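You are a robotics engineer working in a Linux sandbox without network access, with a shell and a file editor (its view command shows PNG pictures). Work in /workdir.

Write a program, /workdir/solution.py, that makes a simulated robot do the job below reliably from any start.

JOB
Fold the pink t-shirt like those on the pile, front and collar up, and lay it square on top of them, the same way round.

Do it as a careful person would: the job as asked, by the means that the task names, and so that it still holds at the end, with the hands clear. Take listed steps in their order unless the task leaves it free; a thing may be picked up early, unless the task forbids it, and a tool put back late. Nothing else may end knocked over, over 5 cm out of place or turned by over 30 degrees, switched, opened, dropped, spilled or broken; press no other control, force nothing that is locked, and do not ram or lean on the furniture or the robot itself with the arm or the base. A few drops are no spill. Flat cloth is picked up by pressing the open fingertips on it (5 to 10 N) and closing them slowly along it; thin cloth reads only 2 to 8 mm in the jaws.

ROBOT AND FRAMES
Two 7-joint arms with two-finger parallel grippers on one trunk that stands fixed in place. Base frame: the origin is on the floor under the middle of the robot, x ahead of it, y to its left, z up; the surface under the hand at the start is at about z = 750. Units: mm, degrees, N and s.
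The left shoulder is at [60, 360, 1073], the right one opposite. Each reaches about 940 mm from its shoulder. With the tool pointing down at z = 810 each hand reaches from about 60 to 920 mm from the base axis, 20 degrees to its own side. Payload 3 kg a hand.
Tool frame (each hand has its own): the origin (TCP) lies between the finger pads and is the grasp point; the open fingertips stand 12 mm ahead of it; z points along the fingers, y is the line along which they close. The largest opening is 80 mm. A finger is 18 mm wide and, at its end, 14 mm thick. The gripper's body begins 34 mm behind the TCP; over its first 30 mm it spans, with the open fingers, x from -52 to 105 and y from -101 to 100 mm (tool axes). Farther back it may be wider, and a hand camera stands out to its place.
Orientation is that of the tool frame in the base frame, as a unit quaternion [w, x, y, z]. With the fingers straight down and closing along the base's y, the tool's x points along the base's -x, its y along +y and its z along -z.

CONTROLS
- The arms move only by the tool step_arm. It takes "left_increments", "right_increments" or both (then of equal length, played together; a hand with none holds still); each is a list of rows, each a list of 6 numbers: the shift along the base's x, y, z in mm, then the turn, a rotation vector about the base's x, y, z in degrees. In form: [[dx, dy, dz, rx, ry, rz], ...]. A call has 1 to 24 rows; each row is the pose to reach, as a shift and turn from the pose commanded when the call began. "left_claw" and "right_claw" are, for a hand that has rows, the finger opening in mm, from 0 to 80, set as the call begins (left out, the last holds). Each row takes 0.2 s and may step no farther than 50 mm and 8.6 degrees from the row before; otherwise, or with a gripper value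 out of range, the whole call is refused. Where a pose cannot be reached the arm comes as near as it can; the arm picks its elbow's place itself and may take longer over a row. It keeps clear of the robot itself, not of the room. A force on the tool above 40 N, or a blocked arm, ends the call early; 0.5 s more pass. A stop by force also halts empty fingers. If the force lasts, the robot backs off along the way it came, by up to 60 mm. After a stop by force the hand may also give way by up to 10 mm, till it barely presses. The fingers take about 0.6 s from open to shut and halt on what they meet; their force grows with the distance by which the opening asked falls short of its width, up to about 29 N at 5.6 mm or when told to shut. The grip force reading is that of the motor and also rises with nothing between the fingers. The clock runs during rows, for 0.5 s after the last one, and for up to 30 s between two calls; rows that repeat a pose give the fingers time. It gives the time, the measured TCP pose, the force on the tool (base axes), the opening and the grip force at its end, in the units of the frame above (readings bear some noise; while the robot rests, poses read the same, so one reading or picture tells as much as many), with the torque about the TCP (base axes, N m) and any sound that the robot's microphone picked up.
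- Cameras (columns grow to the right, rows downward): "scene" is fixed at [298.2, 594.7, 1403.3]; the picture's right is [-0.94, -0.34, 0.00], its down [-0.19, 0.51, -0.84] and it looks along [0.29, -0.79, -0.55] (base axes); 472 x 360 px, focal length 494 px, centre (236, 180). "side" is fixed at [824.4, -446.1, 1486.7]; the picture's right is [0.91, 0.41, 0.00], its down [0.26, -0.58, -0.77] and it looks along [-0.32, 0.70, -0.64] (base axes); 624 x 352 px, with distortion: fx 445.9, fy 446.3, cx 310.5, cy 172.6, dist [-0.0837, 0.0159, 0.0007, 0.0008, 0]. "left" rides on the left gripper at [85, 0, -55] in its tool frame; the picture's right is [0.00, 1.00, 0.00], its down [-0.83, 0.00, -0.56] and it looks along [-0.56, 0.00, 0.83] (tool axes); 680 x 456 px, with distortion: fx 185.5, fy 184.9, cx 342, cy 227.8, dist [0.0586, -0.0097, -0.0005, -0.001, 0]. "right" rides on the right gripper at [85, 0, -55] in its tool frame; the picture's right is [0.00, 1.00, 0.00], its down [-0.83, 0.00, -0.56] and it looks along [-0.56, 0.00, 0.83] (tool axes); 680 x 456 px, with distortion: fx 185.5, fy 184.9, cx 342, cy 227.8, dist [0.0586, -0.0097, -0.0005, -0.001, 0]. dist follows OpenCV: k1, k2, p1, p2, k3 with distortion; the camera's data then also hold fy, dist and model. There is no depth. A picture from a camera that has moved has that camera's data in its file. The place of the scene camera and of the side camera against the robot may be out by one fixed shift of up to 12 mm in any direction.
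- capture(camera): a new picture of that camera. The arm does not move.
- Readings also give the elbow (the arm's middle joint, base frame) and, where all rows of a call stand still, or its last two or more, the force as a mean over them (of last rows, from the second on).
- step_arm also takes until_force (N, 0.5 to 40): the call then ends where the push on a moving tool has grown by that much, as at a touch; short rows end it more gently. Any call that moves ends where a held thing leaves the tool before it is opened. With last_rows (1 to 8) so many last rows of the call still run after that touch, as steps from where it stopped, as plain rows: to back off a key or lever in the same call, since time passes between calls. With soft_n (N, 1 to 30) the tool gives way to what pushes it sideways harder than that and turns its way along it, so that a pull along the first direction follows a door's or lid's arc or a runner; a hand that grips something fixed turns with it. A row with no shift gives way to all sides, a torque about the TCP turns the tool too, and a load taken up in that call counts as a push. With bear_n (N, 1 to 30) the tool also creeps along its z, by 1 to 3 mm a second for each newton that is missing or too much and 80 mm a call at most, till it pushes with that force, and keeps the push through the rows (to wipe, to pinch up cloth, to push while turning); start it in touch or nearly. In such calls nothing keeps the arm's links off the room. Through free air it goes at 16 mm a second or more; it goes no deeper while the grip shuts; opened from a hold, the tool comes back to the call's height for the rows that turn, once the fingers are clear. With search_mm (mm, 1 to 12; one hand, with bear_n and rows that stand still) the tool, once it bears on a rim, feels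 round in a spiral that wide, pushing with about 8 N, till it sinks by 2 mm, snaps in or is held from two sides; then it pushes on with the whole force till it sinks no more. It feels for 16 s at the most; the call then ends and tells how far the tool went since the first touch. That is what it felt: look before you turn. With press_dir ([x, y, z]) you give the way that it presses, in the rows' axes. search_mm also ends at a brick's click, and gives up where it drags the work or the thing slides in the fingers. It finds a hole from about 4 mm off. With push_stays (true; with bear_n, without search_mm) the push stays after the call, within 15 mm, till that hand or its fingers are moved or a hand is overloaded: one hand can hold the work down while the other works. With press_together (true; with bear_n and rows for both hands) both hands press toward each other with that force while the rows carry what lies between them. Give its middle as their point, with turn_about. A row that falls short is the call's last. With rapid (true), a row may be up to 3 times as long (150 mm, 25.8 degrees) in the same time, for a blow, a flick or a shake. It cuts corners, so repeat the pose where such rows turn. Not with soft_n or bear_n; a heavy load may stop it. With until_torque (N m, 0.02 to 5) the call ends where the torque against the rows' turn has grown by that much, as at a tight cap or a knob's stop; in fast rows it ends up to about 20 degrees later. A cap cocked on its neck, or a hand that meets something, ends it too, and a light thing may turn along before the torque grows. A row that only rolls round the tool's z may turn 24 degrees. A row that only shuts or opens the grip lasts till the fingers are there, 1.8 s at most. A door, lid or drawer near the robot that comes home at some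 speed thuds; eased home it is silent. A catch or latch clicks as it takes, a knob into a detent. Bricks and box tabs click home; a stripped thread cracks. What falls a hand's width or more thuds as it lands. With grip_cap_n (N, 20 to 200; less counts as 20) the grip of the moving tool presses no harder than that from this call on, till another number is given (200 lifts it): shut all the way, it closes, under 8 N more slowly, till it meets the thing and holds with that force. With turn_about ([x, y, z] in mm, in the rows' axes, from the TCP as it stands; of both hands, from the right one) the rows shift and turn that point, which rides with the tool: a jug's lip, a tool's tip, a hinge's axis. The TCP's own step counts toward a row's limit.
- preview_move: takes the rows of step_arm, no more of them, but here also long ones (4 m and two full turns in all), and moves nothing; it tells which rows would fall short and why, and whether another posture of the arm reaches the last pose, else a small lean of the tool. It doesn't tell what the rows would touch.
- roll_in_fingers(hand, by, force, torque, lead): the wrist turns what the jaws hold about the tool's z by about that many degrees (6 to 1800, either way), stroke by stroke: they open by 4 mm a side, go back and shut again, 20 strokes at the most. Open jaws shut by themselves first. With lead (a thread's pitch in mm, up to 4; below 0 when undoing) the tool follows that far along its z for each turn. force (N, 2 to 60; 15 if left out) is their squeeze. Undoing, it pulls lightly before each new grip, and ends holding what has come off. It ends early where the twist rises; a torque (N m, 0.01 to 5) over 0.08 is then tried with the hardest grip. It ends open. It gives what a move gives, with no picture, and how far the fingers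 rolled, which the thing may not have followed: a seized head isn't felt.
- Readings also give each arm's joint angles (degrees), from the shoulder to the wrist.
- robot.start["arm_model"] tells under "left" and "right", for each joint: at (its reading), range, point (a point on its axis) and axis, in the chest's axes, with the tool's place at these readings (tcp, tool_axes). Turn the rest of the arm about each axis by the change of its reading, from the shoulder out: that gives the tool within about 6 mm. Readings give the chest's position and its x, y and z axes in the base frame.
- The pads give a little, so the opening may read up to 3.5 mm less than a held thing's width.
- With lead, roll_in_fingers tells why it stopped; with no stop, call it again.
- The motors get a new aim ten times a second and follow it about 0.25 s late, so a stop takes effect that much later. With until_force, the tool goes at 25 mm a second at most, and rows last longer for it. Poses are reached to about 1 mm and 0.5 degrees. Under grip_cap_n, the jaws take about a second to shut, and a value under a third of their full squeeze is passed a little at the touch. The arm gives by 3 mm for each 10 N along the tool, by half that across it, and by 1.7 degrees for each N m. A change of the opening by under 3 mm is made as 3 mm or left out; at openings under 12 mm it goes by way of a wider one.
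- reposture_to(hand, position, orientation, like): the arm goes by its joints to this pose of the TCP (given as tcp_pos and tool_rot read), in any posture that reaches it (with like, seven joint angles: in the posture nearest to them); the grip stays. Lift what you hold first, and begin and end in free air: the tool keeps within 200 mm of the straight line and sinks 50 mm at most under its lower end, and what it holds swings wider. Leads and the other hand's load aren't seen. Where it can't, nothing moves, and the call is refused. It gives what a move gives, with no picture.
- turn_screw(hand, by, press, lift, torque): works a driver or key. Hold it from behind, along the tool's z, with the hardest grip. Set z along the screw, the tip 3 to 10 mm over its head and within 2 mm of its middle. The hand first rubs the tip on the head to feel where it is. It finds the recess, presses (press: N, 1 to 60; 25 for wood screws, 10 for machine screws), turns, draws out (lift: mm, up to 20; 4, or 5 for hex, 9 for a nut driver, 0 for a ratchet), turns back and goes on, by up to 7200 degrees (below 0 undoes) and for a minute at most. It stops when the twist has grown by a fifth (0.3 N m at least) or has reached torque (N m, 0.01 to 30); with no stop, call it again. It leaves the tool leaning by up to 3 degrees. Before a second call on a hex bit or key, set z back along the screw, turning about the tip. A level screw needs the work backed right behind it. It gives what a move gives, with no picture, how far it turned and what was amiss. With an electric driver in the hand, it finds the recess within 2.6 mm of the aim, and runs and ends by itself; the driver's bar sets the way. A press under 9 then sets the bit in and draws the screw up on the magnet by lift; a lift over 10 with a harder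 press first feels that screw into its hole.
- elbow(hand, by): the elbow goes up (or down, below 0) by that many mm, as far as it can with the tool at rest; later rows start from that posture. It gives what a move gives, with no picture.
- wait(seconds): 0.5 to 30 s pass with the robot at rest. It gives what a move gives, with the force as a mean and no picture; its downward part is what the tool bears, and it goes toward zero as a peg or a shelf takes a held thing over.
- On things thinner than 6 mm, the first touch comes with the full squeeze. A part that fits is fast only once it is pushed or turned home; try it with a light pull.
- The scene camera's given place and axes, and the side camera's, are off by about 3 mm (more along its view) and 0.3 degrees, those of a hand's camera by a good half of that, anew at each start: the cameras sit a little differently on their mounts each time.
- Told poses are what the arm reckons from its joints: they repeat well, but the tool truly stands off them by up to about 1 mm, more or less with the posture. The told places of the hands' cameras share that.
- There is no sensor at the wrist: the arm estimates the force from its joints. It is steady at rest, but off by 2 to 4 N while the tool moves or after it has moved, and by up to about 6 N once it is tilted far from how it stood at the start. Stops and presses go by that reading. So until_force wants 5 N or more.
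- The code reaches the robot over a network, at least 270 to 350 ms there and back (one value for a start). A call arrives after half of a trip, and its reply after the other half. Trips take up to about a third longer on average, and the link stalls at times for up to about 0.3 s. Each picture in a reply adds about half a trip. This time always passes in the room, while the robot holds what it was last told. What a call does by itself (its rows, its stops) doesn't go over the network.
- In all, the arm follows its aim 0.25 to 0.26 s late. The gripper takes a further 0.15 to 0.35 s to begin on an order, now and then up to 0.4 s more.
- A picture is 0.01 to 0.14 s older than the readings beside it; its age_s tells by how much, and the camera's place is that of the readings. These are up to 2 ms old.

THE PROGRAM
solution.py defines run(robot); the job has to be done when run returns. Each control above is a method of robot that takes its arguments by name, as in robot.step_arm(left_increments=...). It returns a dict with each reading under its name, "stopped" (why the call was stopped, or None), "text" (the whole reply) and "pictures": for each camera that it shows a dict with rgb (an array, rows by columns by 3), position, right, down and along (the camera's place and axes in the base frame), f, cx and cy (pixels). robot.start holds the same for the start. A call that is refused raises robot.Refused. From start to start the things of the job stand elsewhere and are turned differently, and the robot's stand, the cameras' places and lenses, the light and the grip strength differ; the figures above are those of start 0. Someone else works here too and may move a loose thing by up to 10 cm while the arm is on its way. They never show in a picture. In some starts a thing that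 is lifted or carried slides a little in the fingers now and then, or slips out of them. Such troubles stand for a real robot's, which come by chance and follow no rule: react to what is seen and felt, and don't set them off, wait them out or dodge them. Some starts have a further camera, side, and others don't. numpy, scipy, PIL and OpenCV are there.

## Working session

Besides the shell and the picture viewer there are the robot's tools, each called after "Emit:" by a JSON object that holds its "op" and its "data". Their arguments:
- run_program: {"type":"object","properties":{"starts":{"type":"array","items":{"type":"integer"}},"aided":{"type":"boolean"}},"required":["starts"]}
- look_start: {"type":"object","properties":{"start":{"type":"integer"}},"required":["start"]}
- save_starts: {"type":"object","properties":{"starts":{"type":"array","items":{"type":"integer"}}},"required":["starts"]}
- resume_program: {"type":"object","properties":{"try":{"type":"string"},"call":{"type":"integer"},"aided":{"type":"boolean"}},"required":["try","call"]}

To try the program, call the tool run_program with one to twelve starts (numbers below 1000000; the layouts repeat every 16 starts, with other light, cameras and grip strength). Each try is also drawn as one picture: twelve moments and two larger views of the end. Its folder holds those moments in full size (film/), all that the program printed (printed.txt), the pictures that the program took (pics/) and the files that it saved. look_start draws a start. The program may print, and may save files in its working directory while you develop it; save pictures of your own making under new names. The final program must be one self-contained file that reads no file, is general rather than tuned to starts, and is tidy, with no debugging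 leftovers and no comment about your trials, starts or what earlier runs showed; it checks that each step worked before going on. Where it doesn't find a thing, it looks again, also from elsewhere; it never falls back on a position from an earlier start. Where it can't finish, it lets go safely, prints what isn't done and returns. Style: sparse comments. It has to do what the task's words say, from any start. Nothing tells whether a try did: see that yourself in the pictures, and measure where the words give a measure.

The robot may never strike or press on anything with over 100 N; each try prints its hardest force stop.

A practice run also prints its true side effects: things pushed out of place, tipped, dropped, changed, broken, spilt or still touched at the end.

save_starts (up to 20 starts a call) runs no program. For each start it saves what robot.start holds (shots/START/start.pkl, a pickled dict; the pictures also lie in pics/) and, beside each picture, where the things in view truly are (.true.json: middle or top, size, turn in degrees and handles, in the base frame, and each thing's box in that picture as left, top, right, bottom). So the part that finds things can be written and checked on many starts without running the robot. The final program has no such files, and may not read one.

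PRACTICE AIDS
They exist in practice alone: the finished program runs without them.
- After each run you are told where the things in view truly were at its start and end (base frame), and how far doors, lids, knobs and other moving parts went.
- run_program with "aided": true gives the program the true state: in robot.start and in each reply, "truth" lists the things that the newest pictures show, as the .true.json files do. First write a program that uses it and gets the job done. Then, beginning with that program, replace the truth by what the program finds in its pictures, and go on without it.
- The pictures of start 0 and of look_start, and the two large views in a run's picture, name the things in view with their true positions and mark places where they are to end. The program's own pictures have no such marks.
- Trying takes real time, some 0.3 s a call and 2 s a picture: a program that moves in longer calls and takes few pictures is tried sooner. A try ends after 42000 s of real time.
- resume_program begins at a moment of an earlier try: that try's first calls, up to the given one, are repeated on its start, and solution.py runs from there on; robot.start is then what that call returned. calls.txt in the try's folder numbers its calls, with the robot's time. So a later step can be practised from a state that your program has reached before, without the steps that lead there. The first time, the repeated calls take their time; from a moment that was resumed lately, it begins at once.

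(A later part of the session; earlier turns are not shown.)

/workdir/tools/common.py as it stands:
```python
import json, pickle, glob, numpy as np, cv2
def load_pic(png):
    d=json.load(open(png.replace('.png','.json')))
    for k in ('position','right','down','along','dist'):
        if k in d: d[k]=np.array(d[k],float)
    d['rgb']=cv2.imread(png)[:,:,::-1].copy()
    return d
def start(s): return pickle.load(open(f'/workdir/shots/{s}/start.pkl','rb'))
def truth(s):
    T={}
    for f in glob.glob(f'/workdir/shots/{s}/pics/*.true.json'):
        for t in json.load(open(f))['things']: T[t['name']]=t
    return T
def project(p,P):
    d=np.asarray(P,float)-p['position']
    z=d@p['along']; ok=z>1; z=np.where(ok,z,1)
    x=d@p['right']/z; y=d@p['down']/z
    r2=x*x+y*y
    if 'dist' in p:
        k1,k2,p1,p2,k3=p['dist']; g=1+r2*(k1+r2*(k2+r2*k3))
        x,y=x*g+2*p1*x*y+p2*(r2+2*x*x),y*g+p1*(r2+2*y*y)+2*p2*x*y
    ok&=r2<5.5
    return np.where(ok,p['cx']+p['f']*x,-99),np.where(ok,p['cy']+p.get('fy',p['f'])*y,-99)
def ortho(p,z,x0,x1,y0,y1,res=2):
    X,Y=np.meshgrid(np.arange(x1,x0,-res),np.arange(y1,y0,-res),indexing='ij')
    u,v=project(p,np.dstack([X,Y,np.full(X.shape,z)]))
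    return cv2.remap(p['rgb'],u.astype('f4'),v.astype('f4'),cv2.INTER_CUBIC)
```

View /workdir/v/a.png

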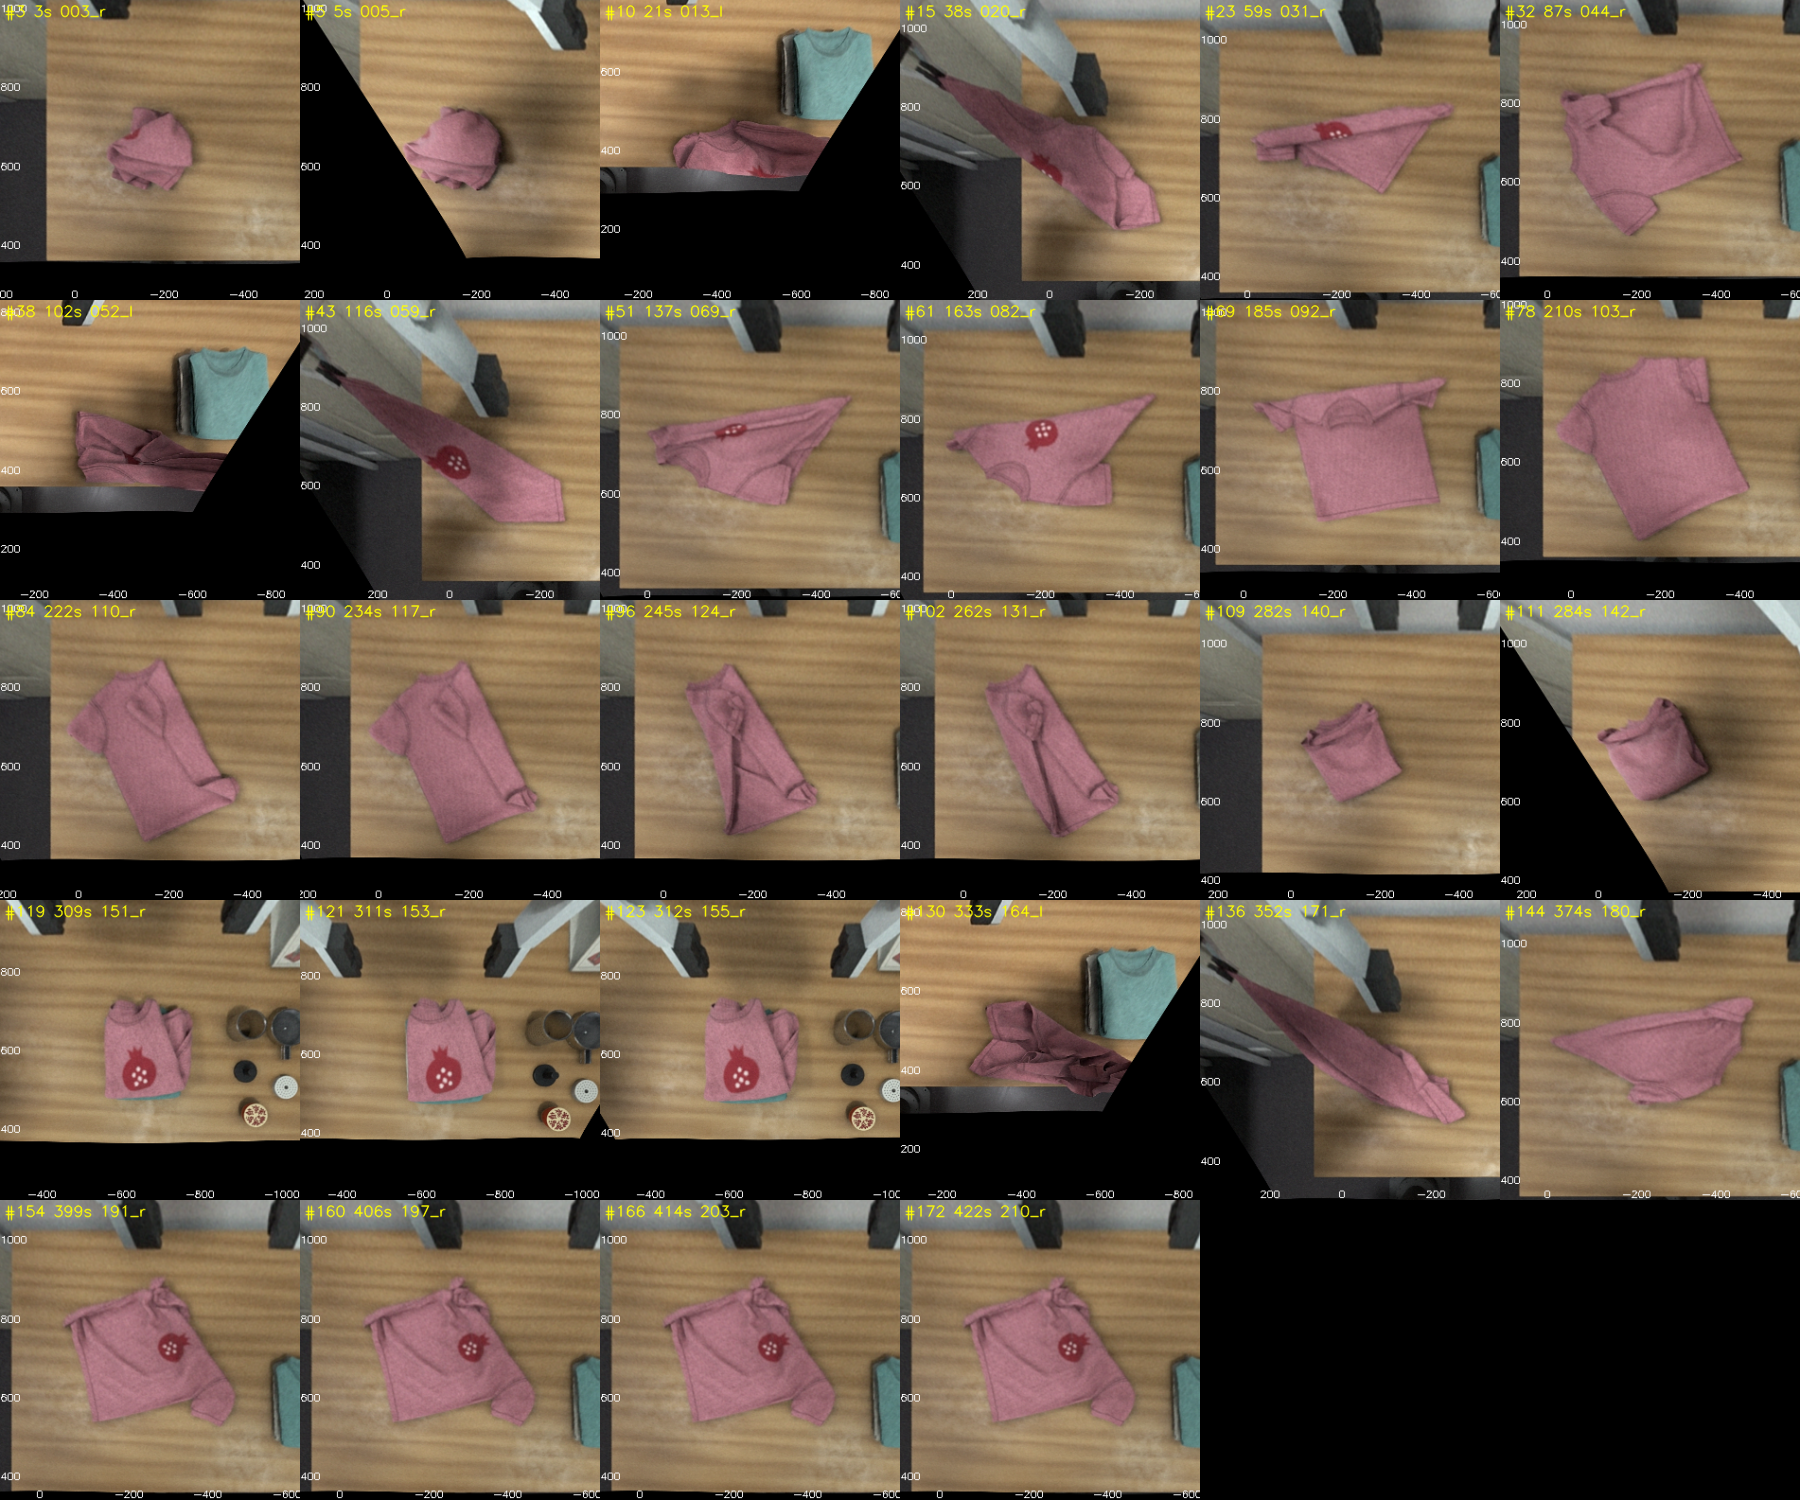

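```bash
cd /workdir; python tools/story.py 025 196 0 400; cp v/a.png v/b.png; python tools/story.py 025 196 400 800
```

```text
(no output)
```

View /workdir/v/b.png

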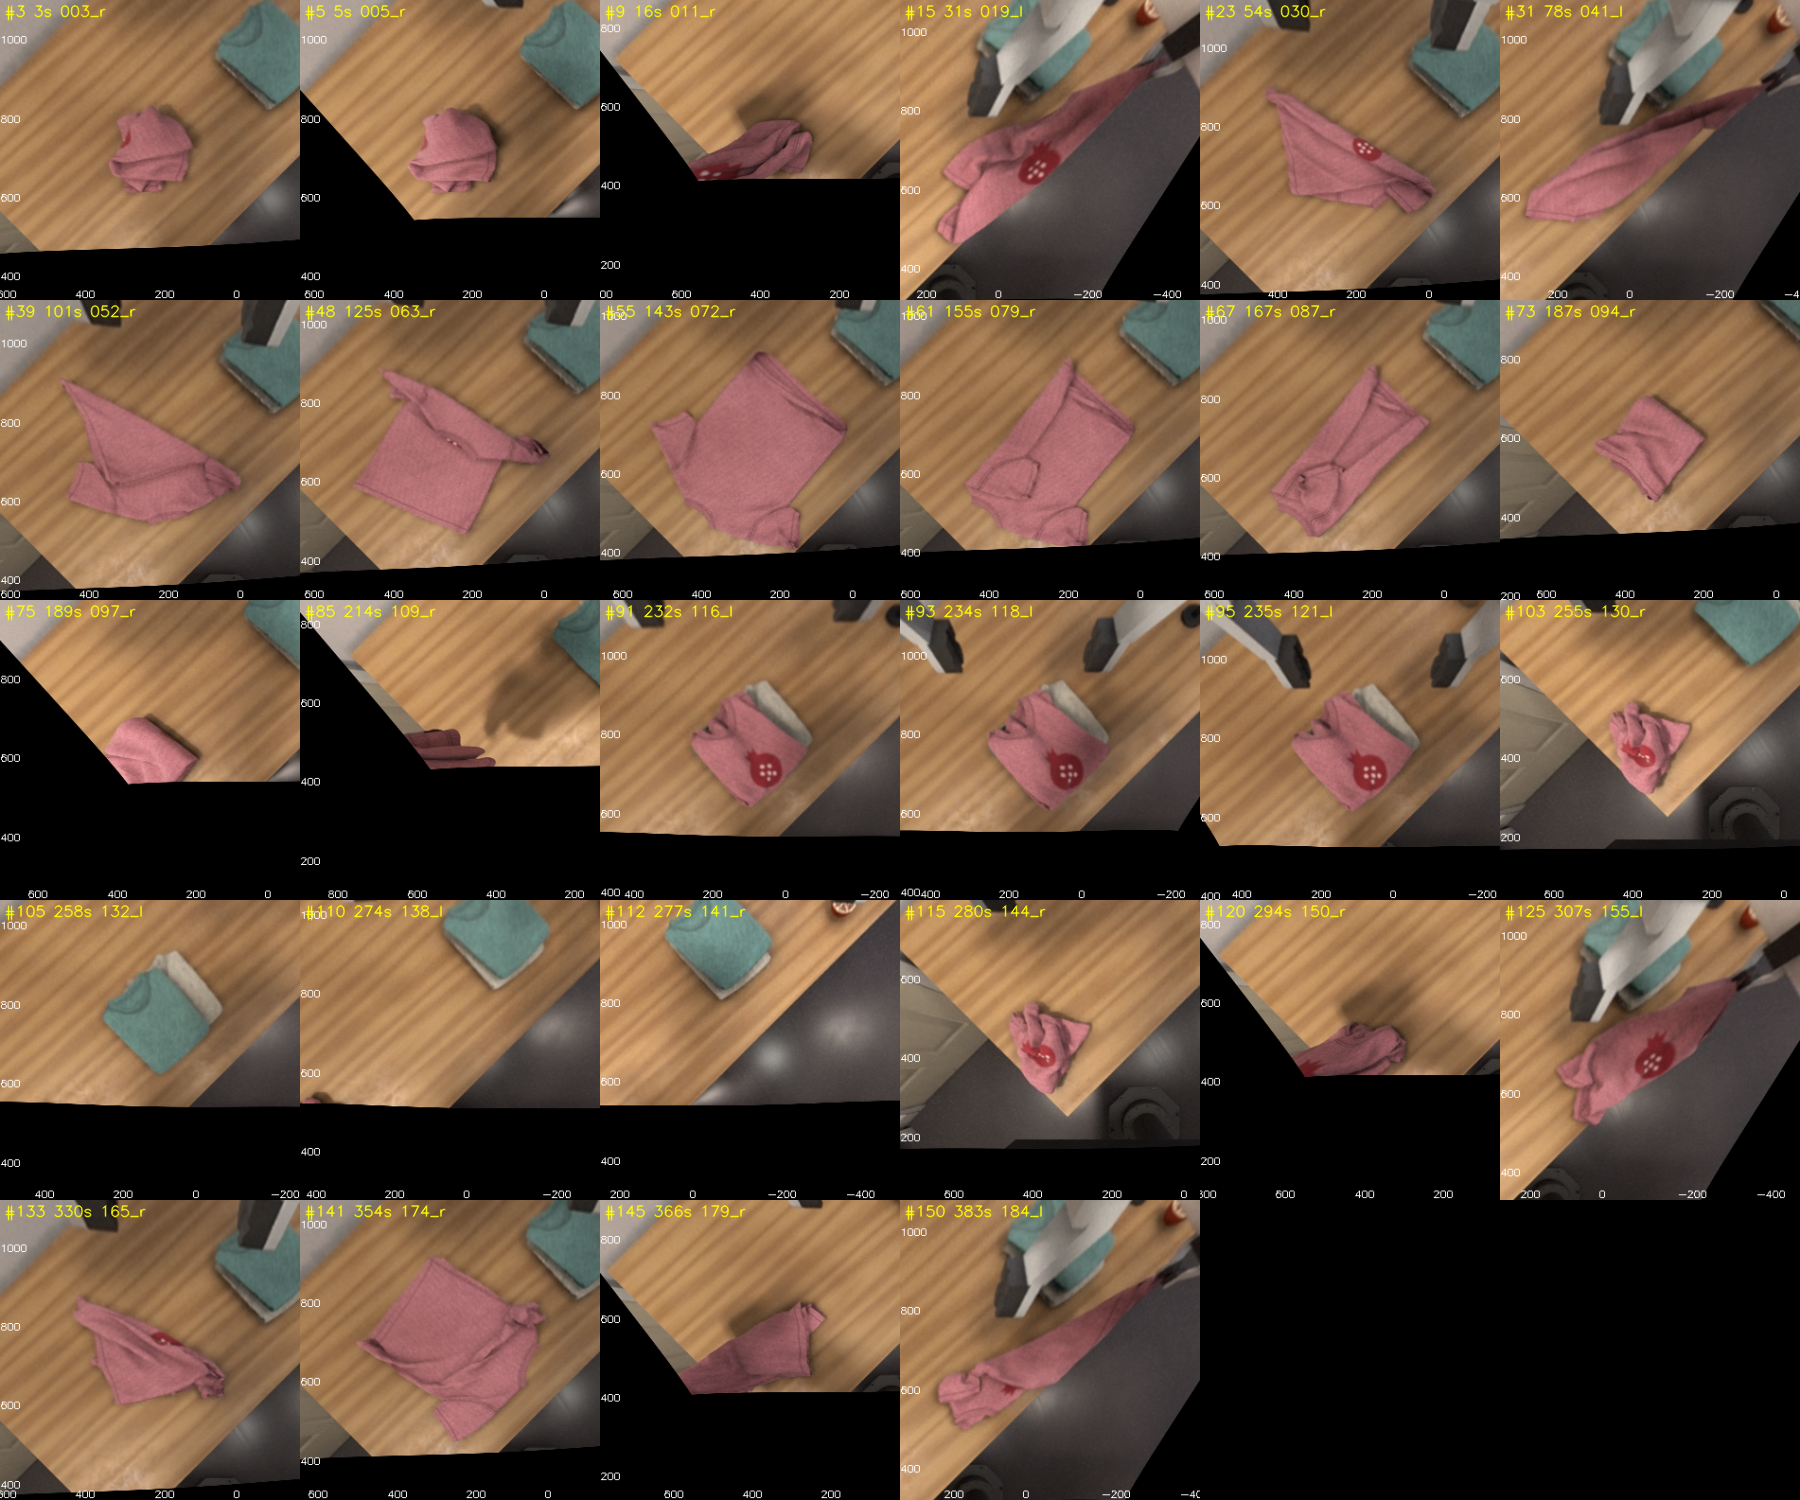

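View /workdir/v/a.png

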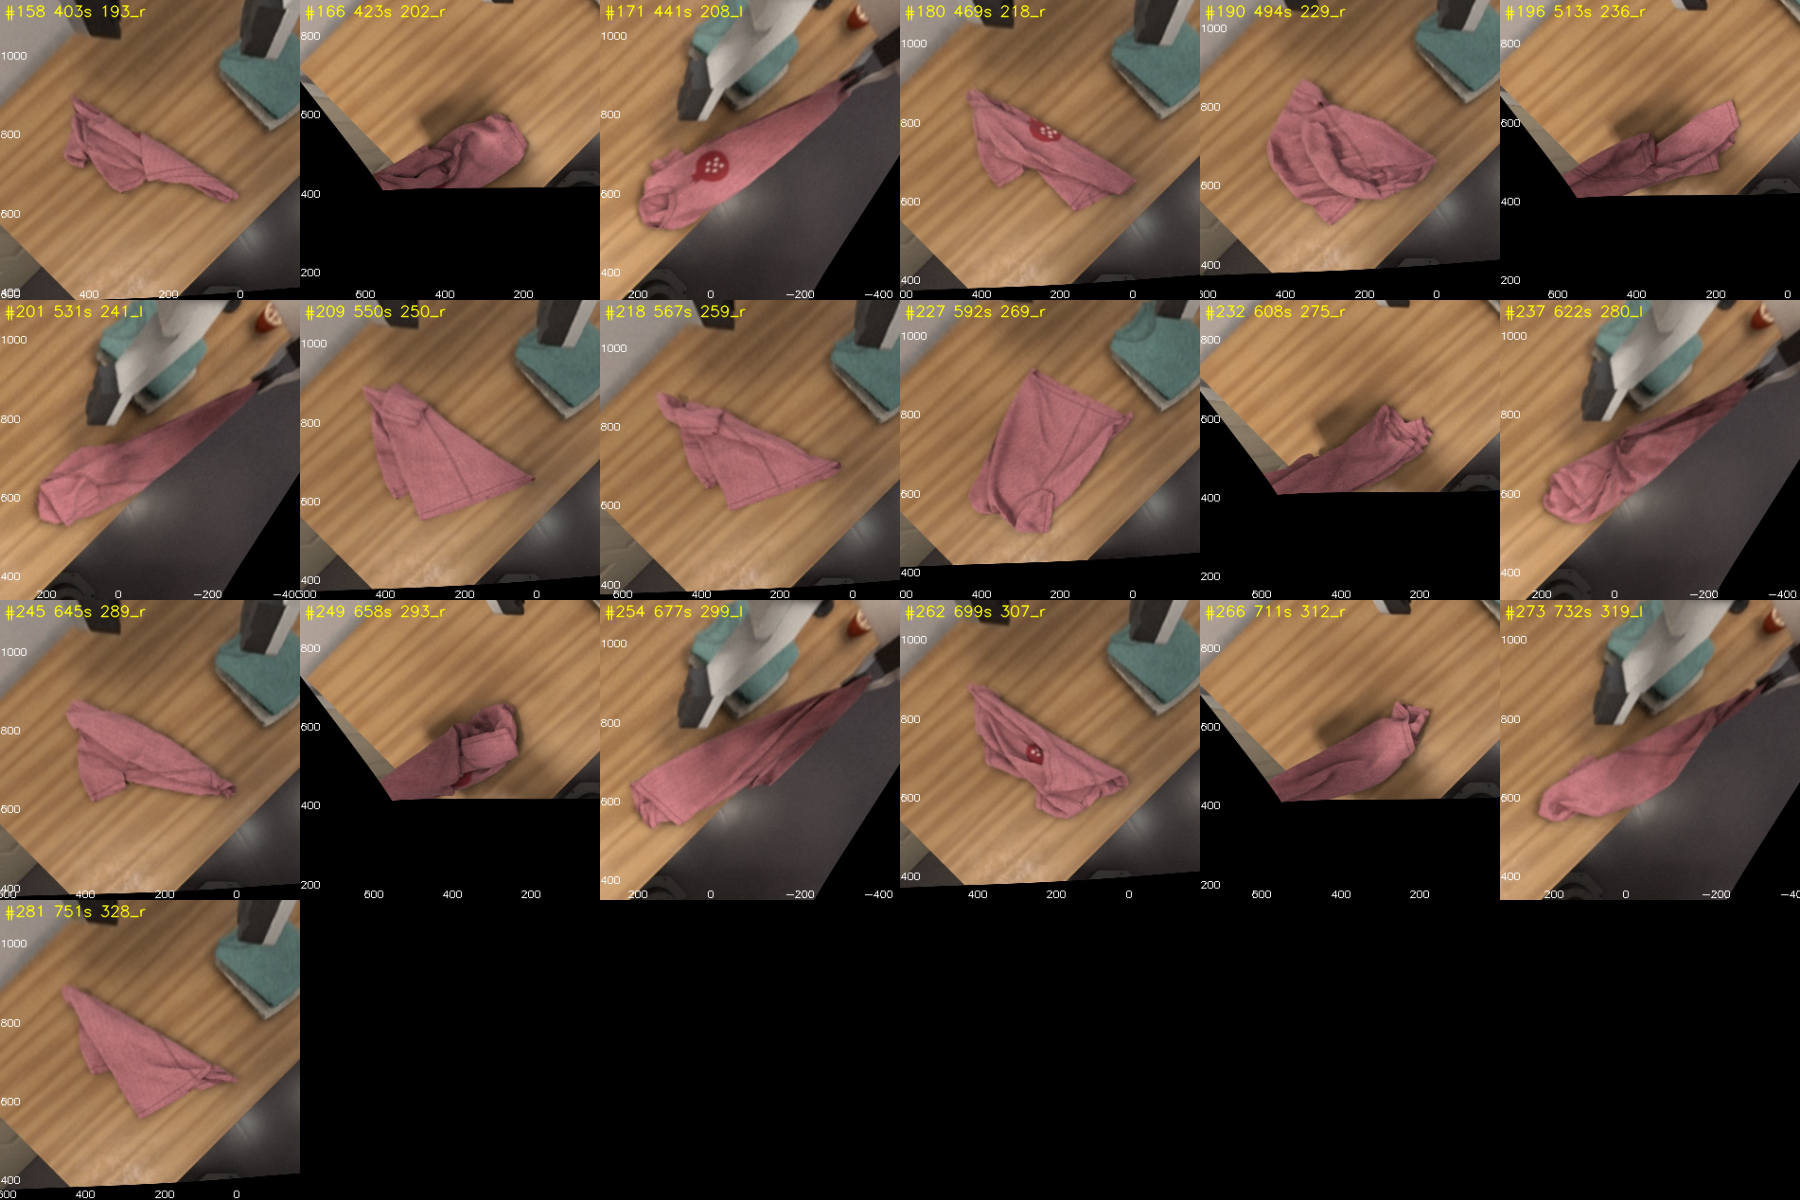

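```bash
cd /workdir
python tools/story.py 025 200 0 400; cp v/a.png v/b.png; python tools/story.py 025 193
```

```text
(no output)
```

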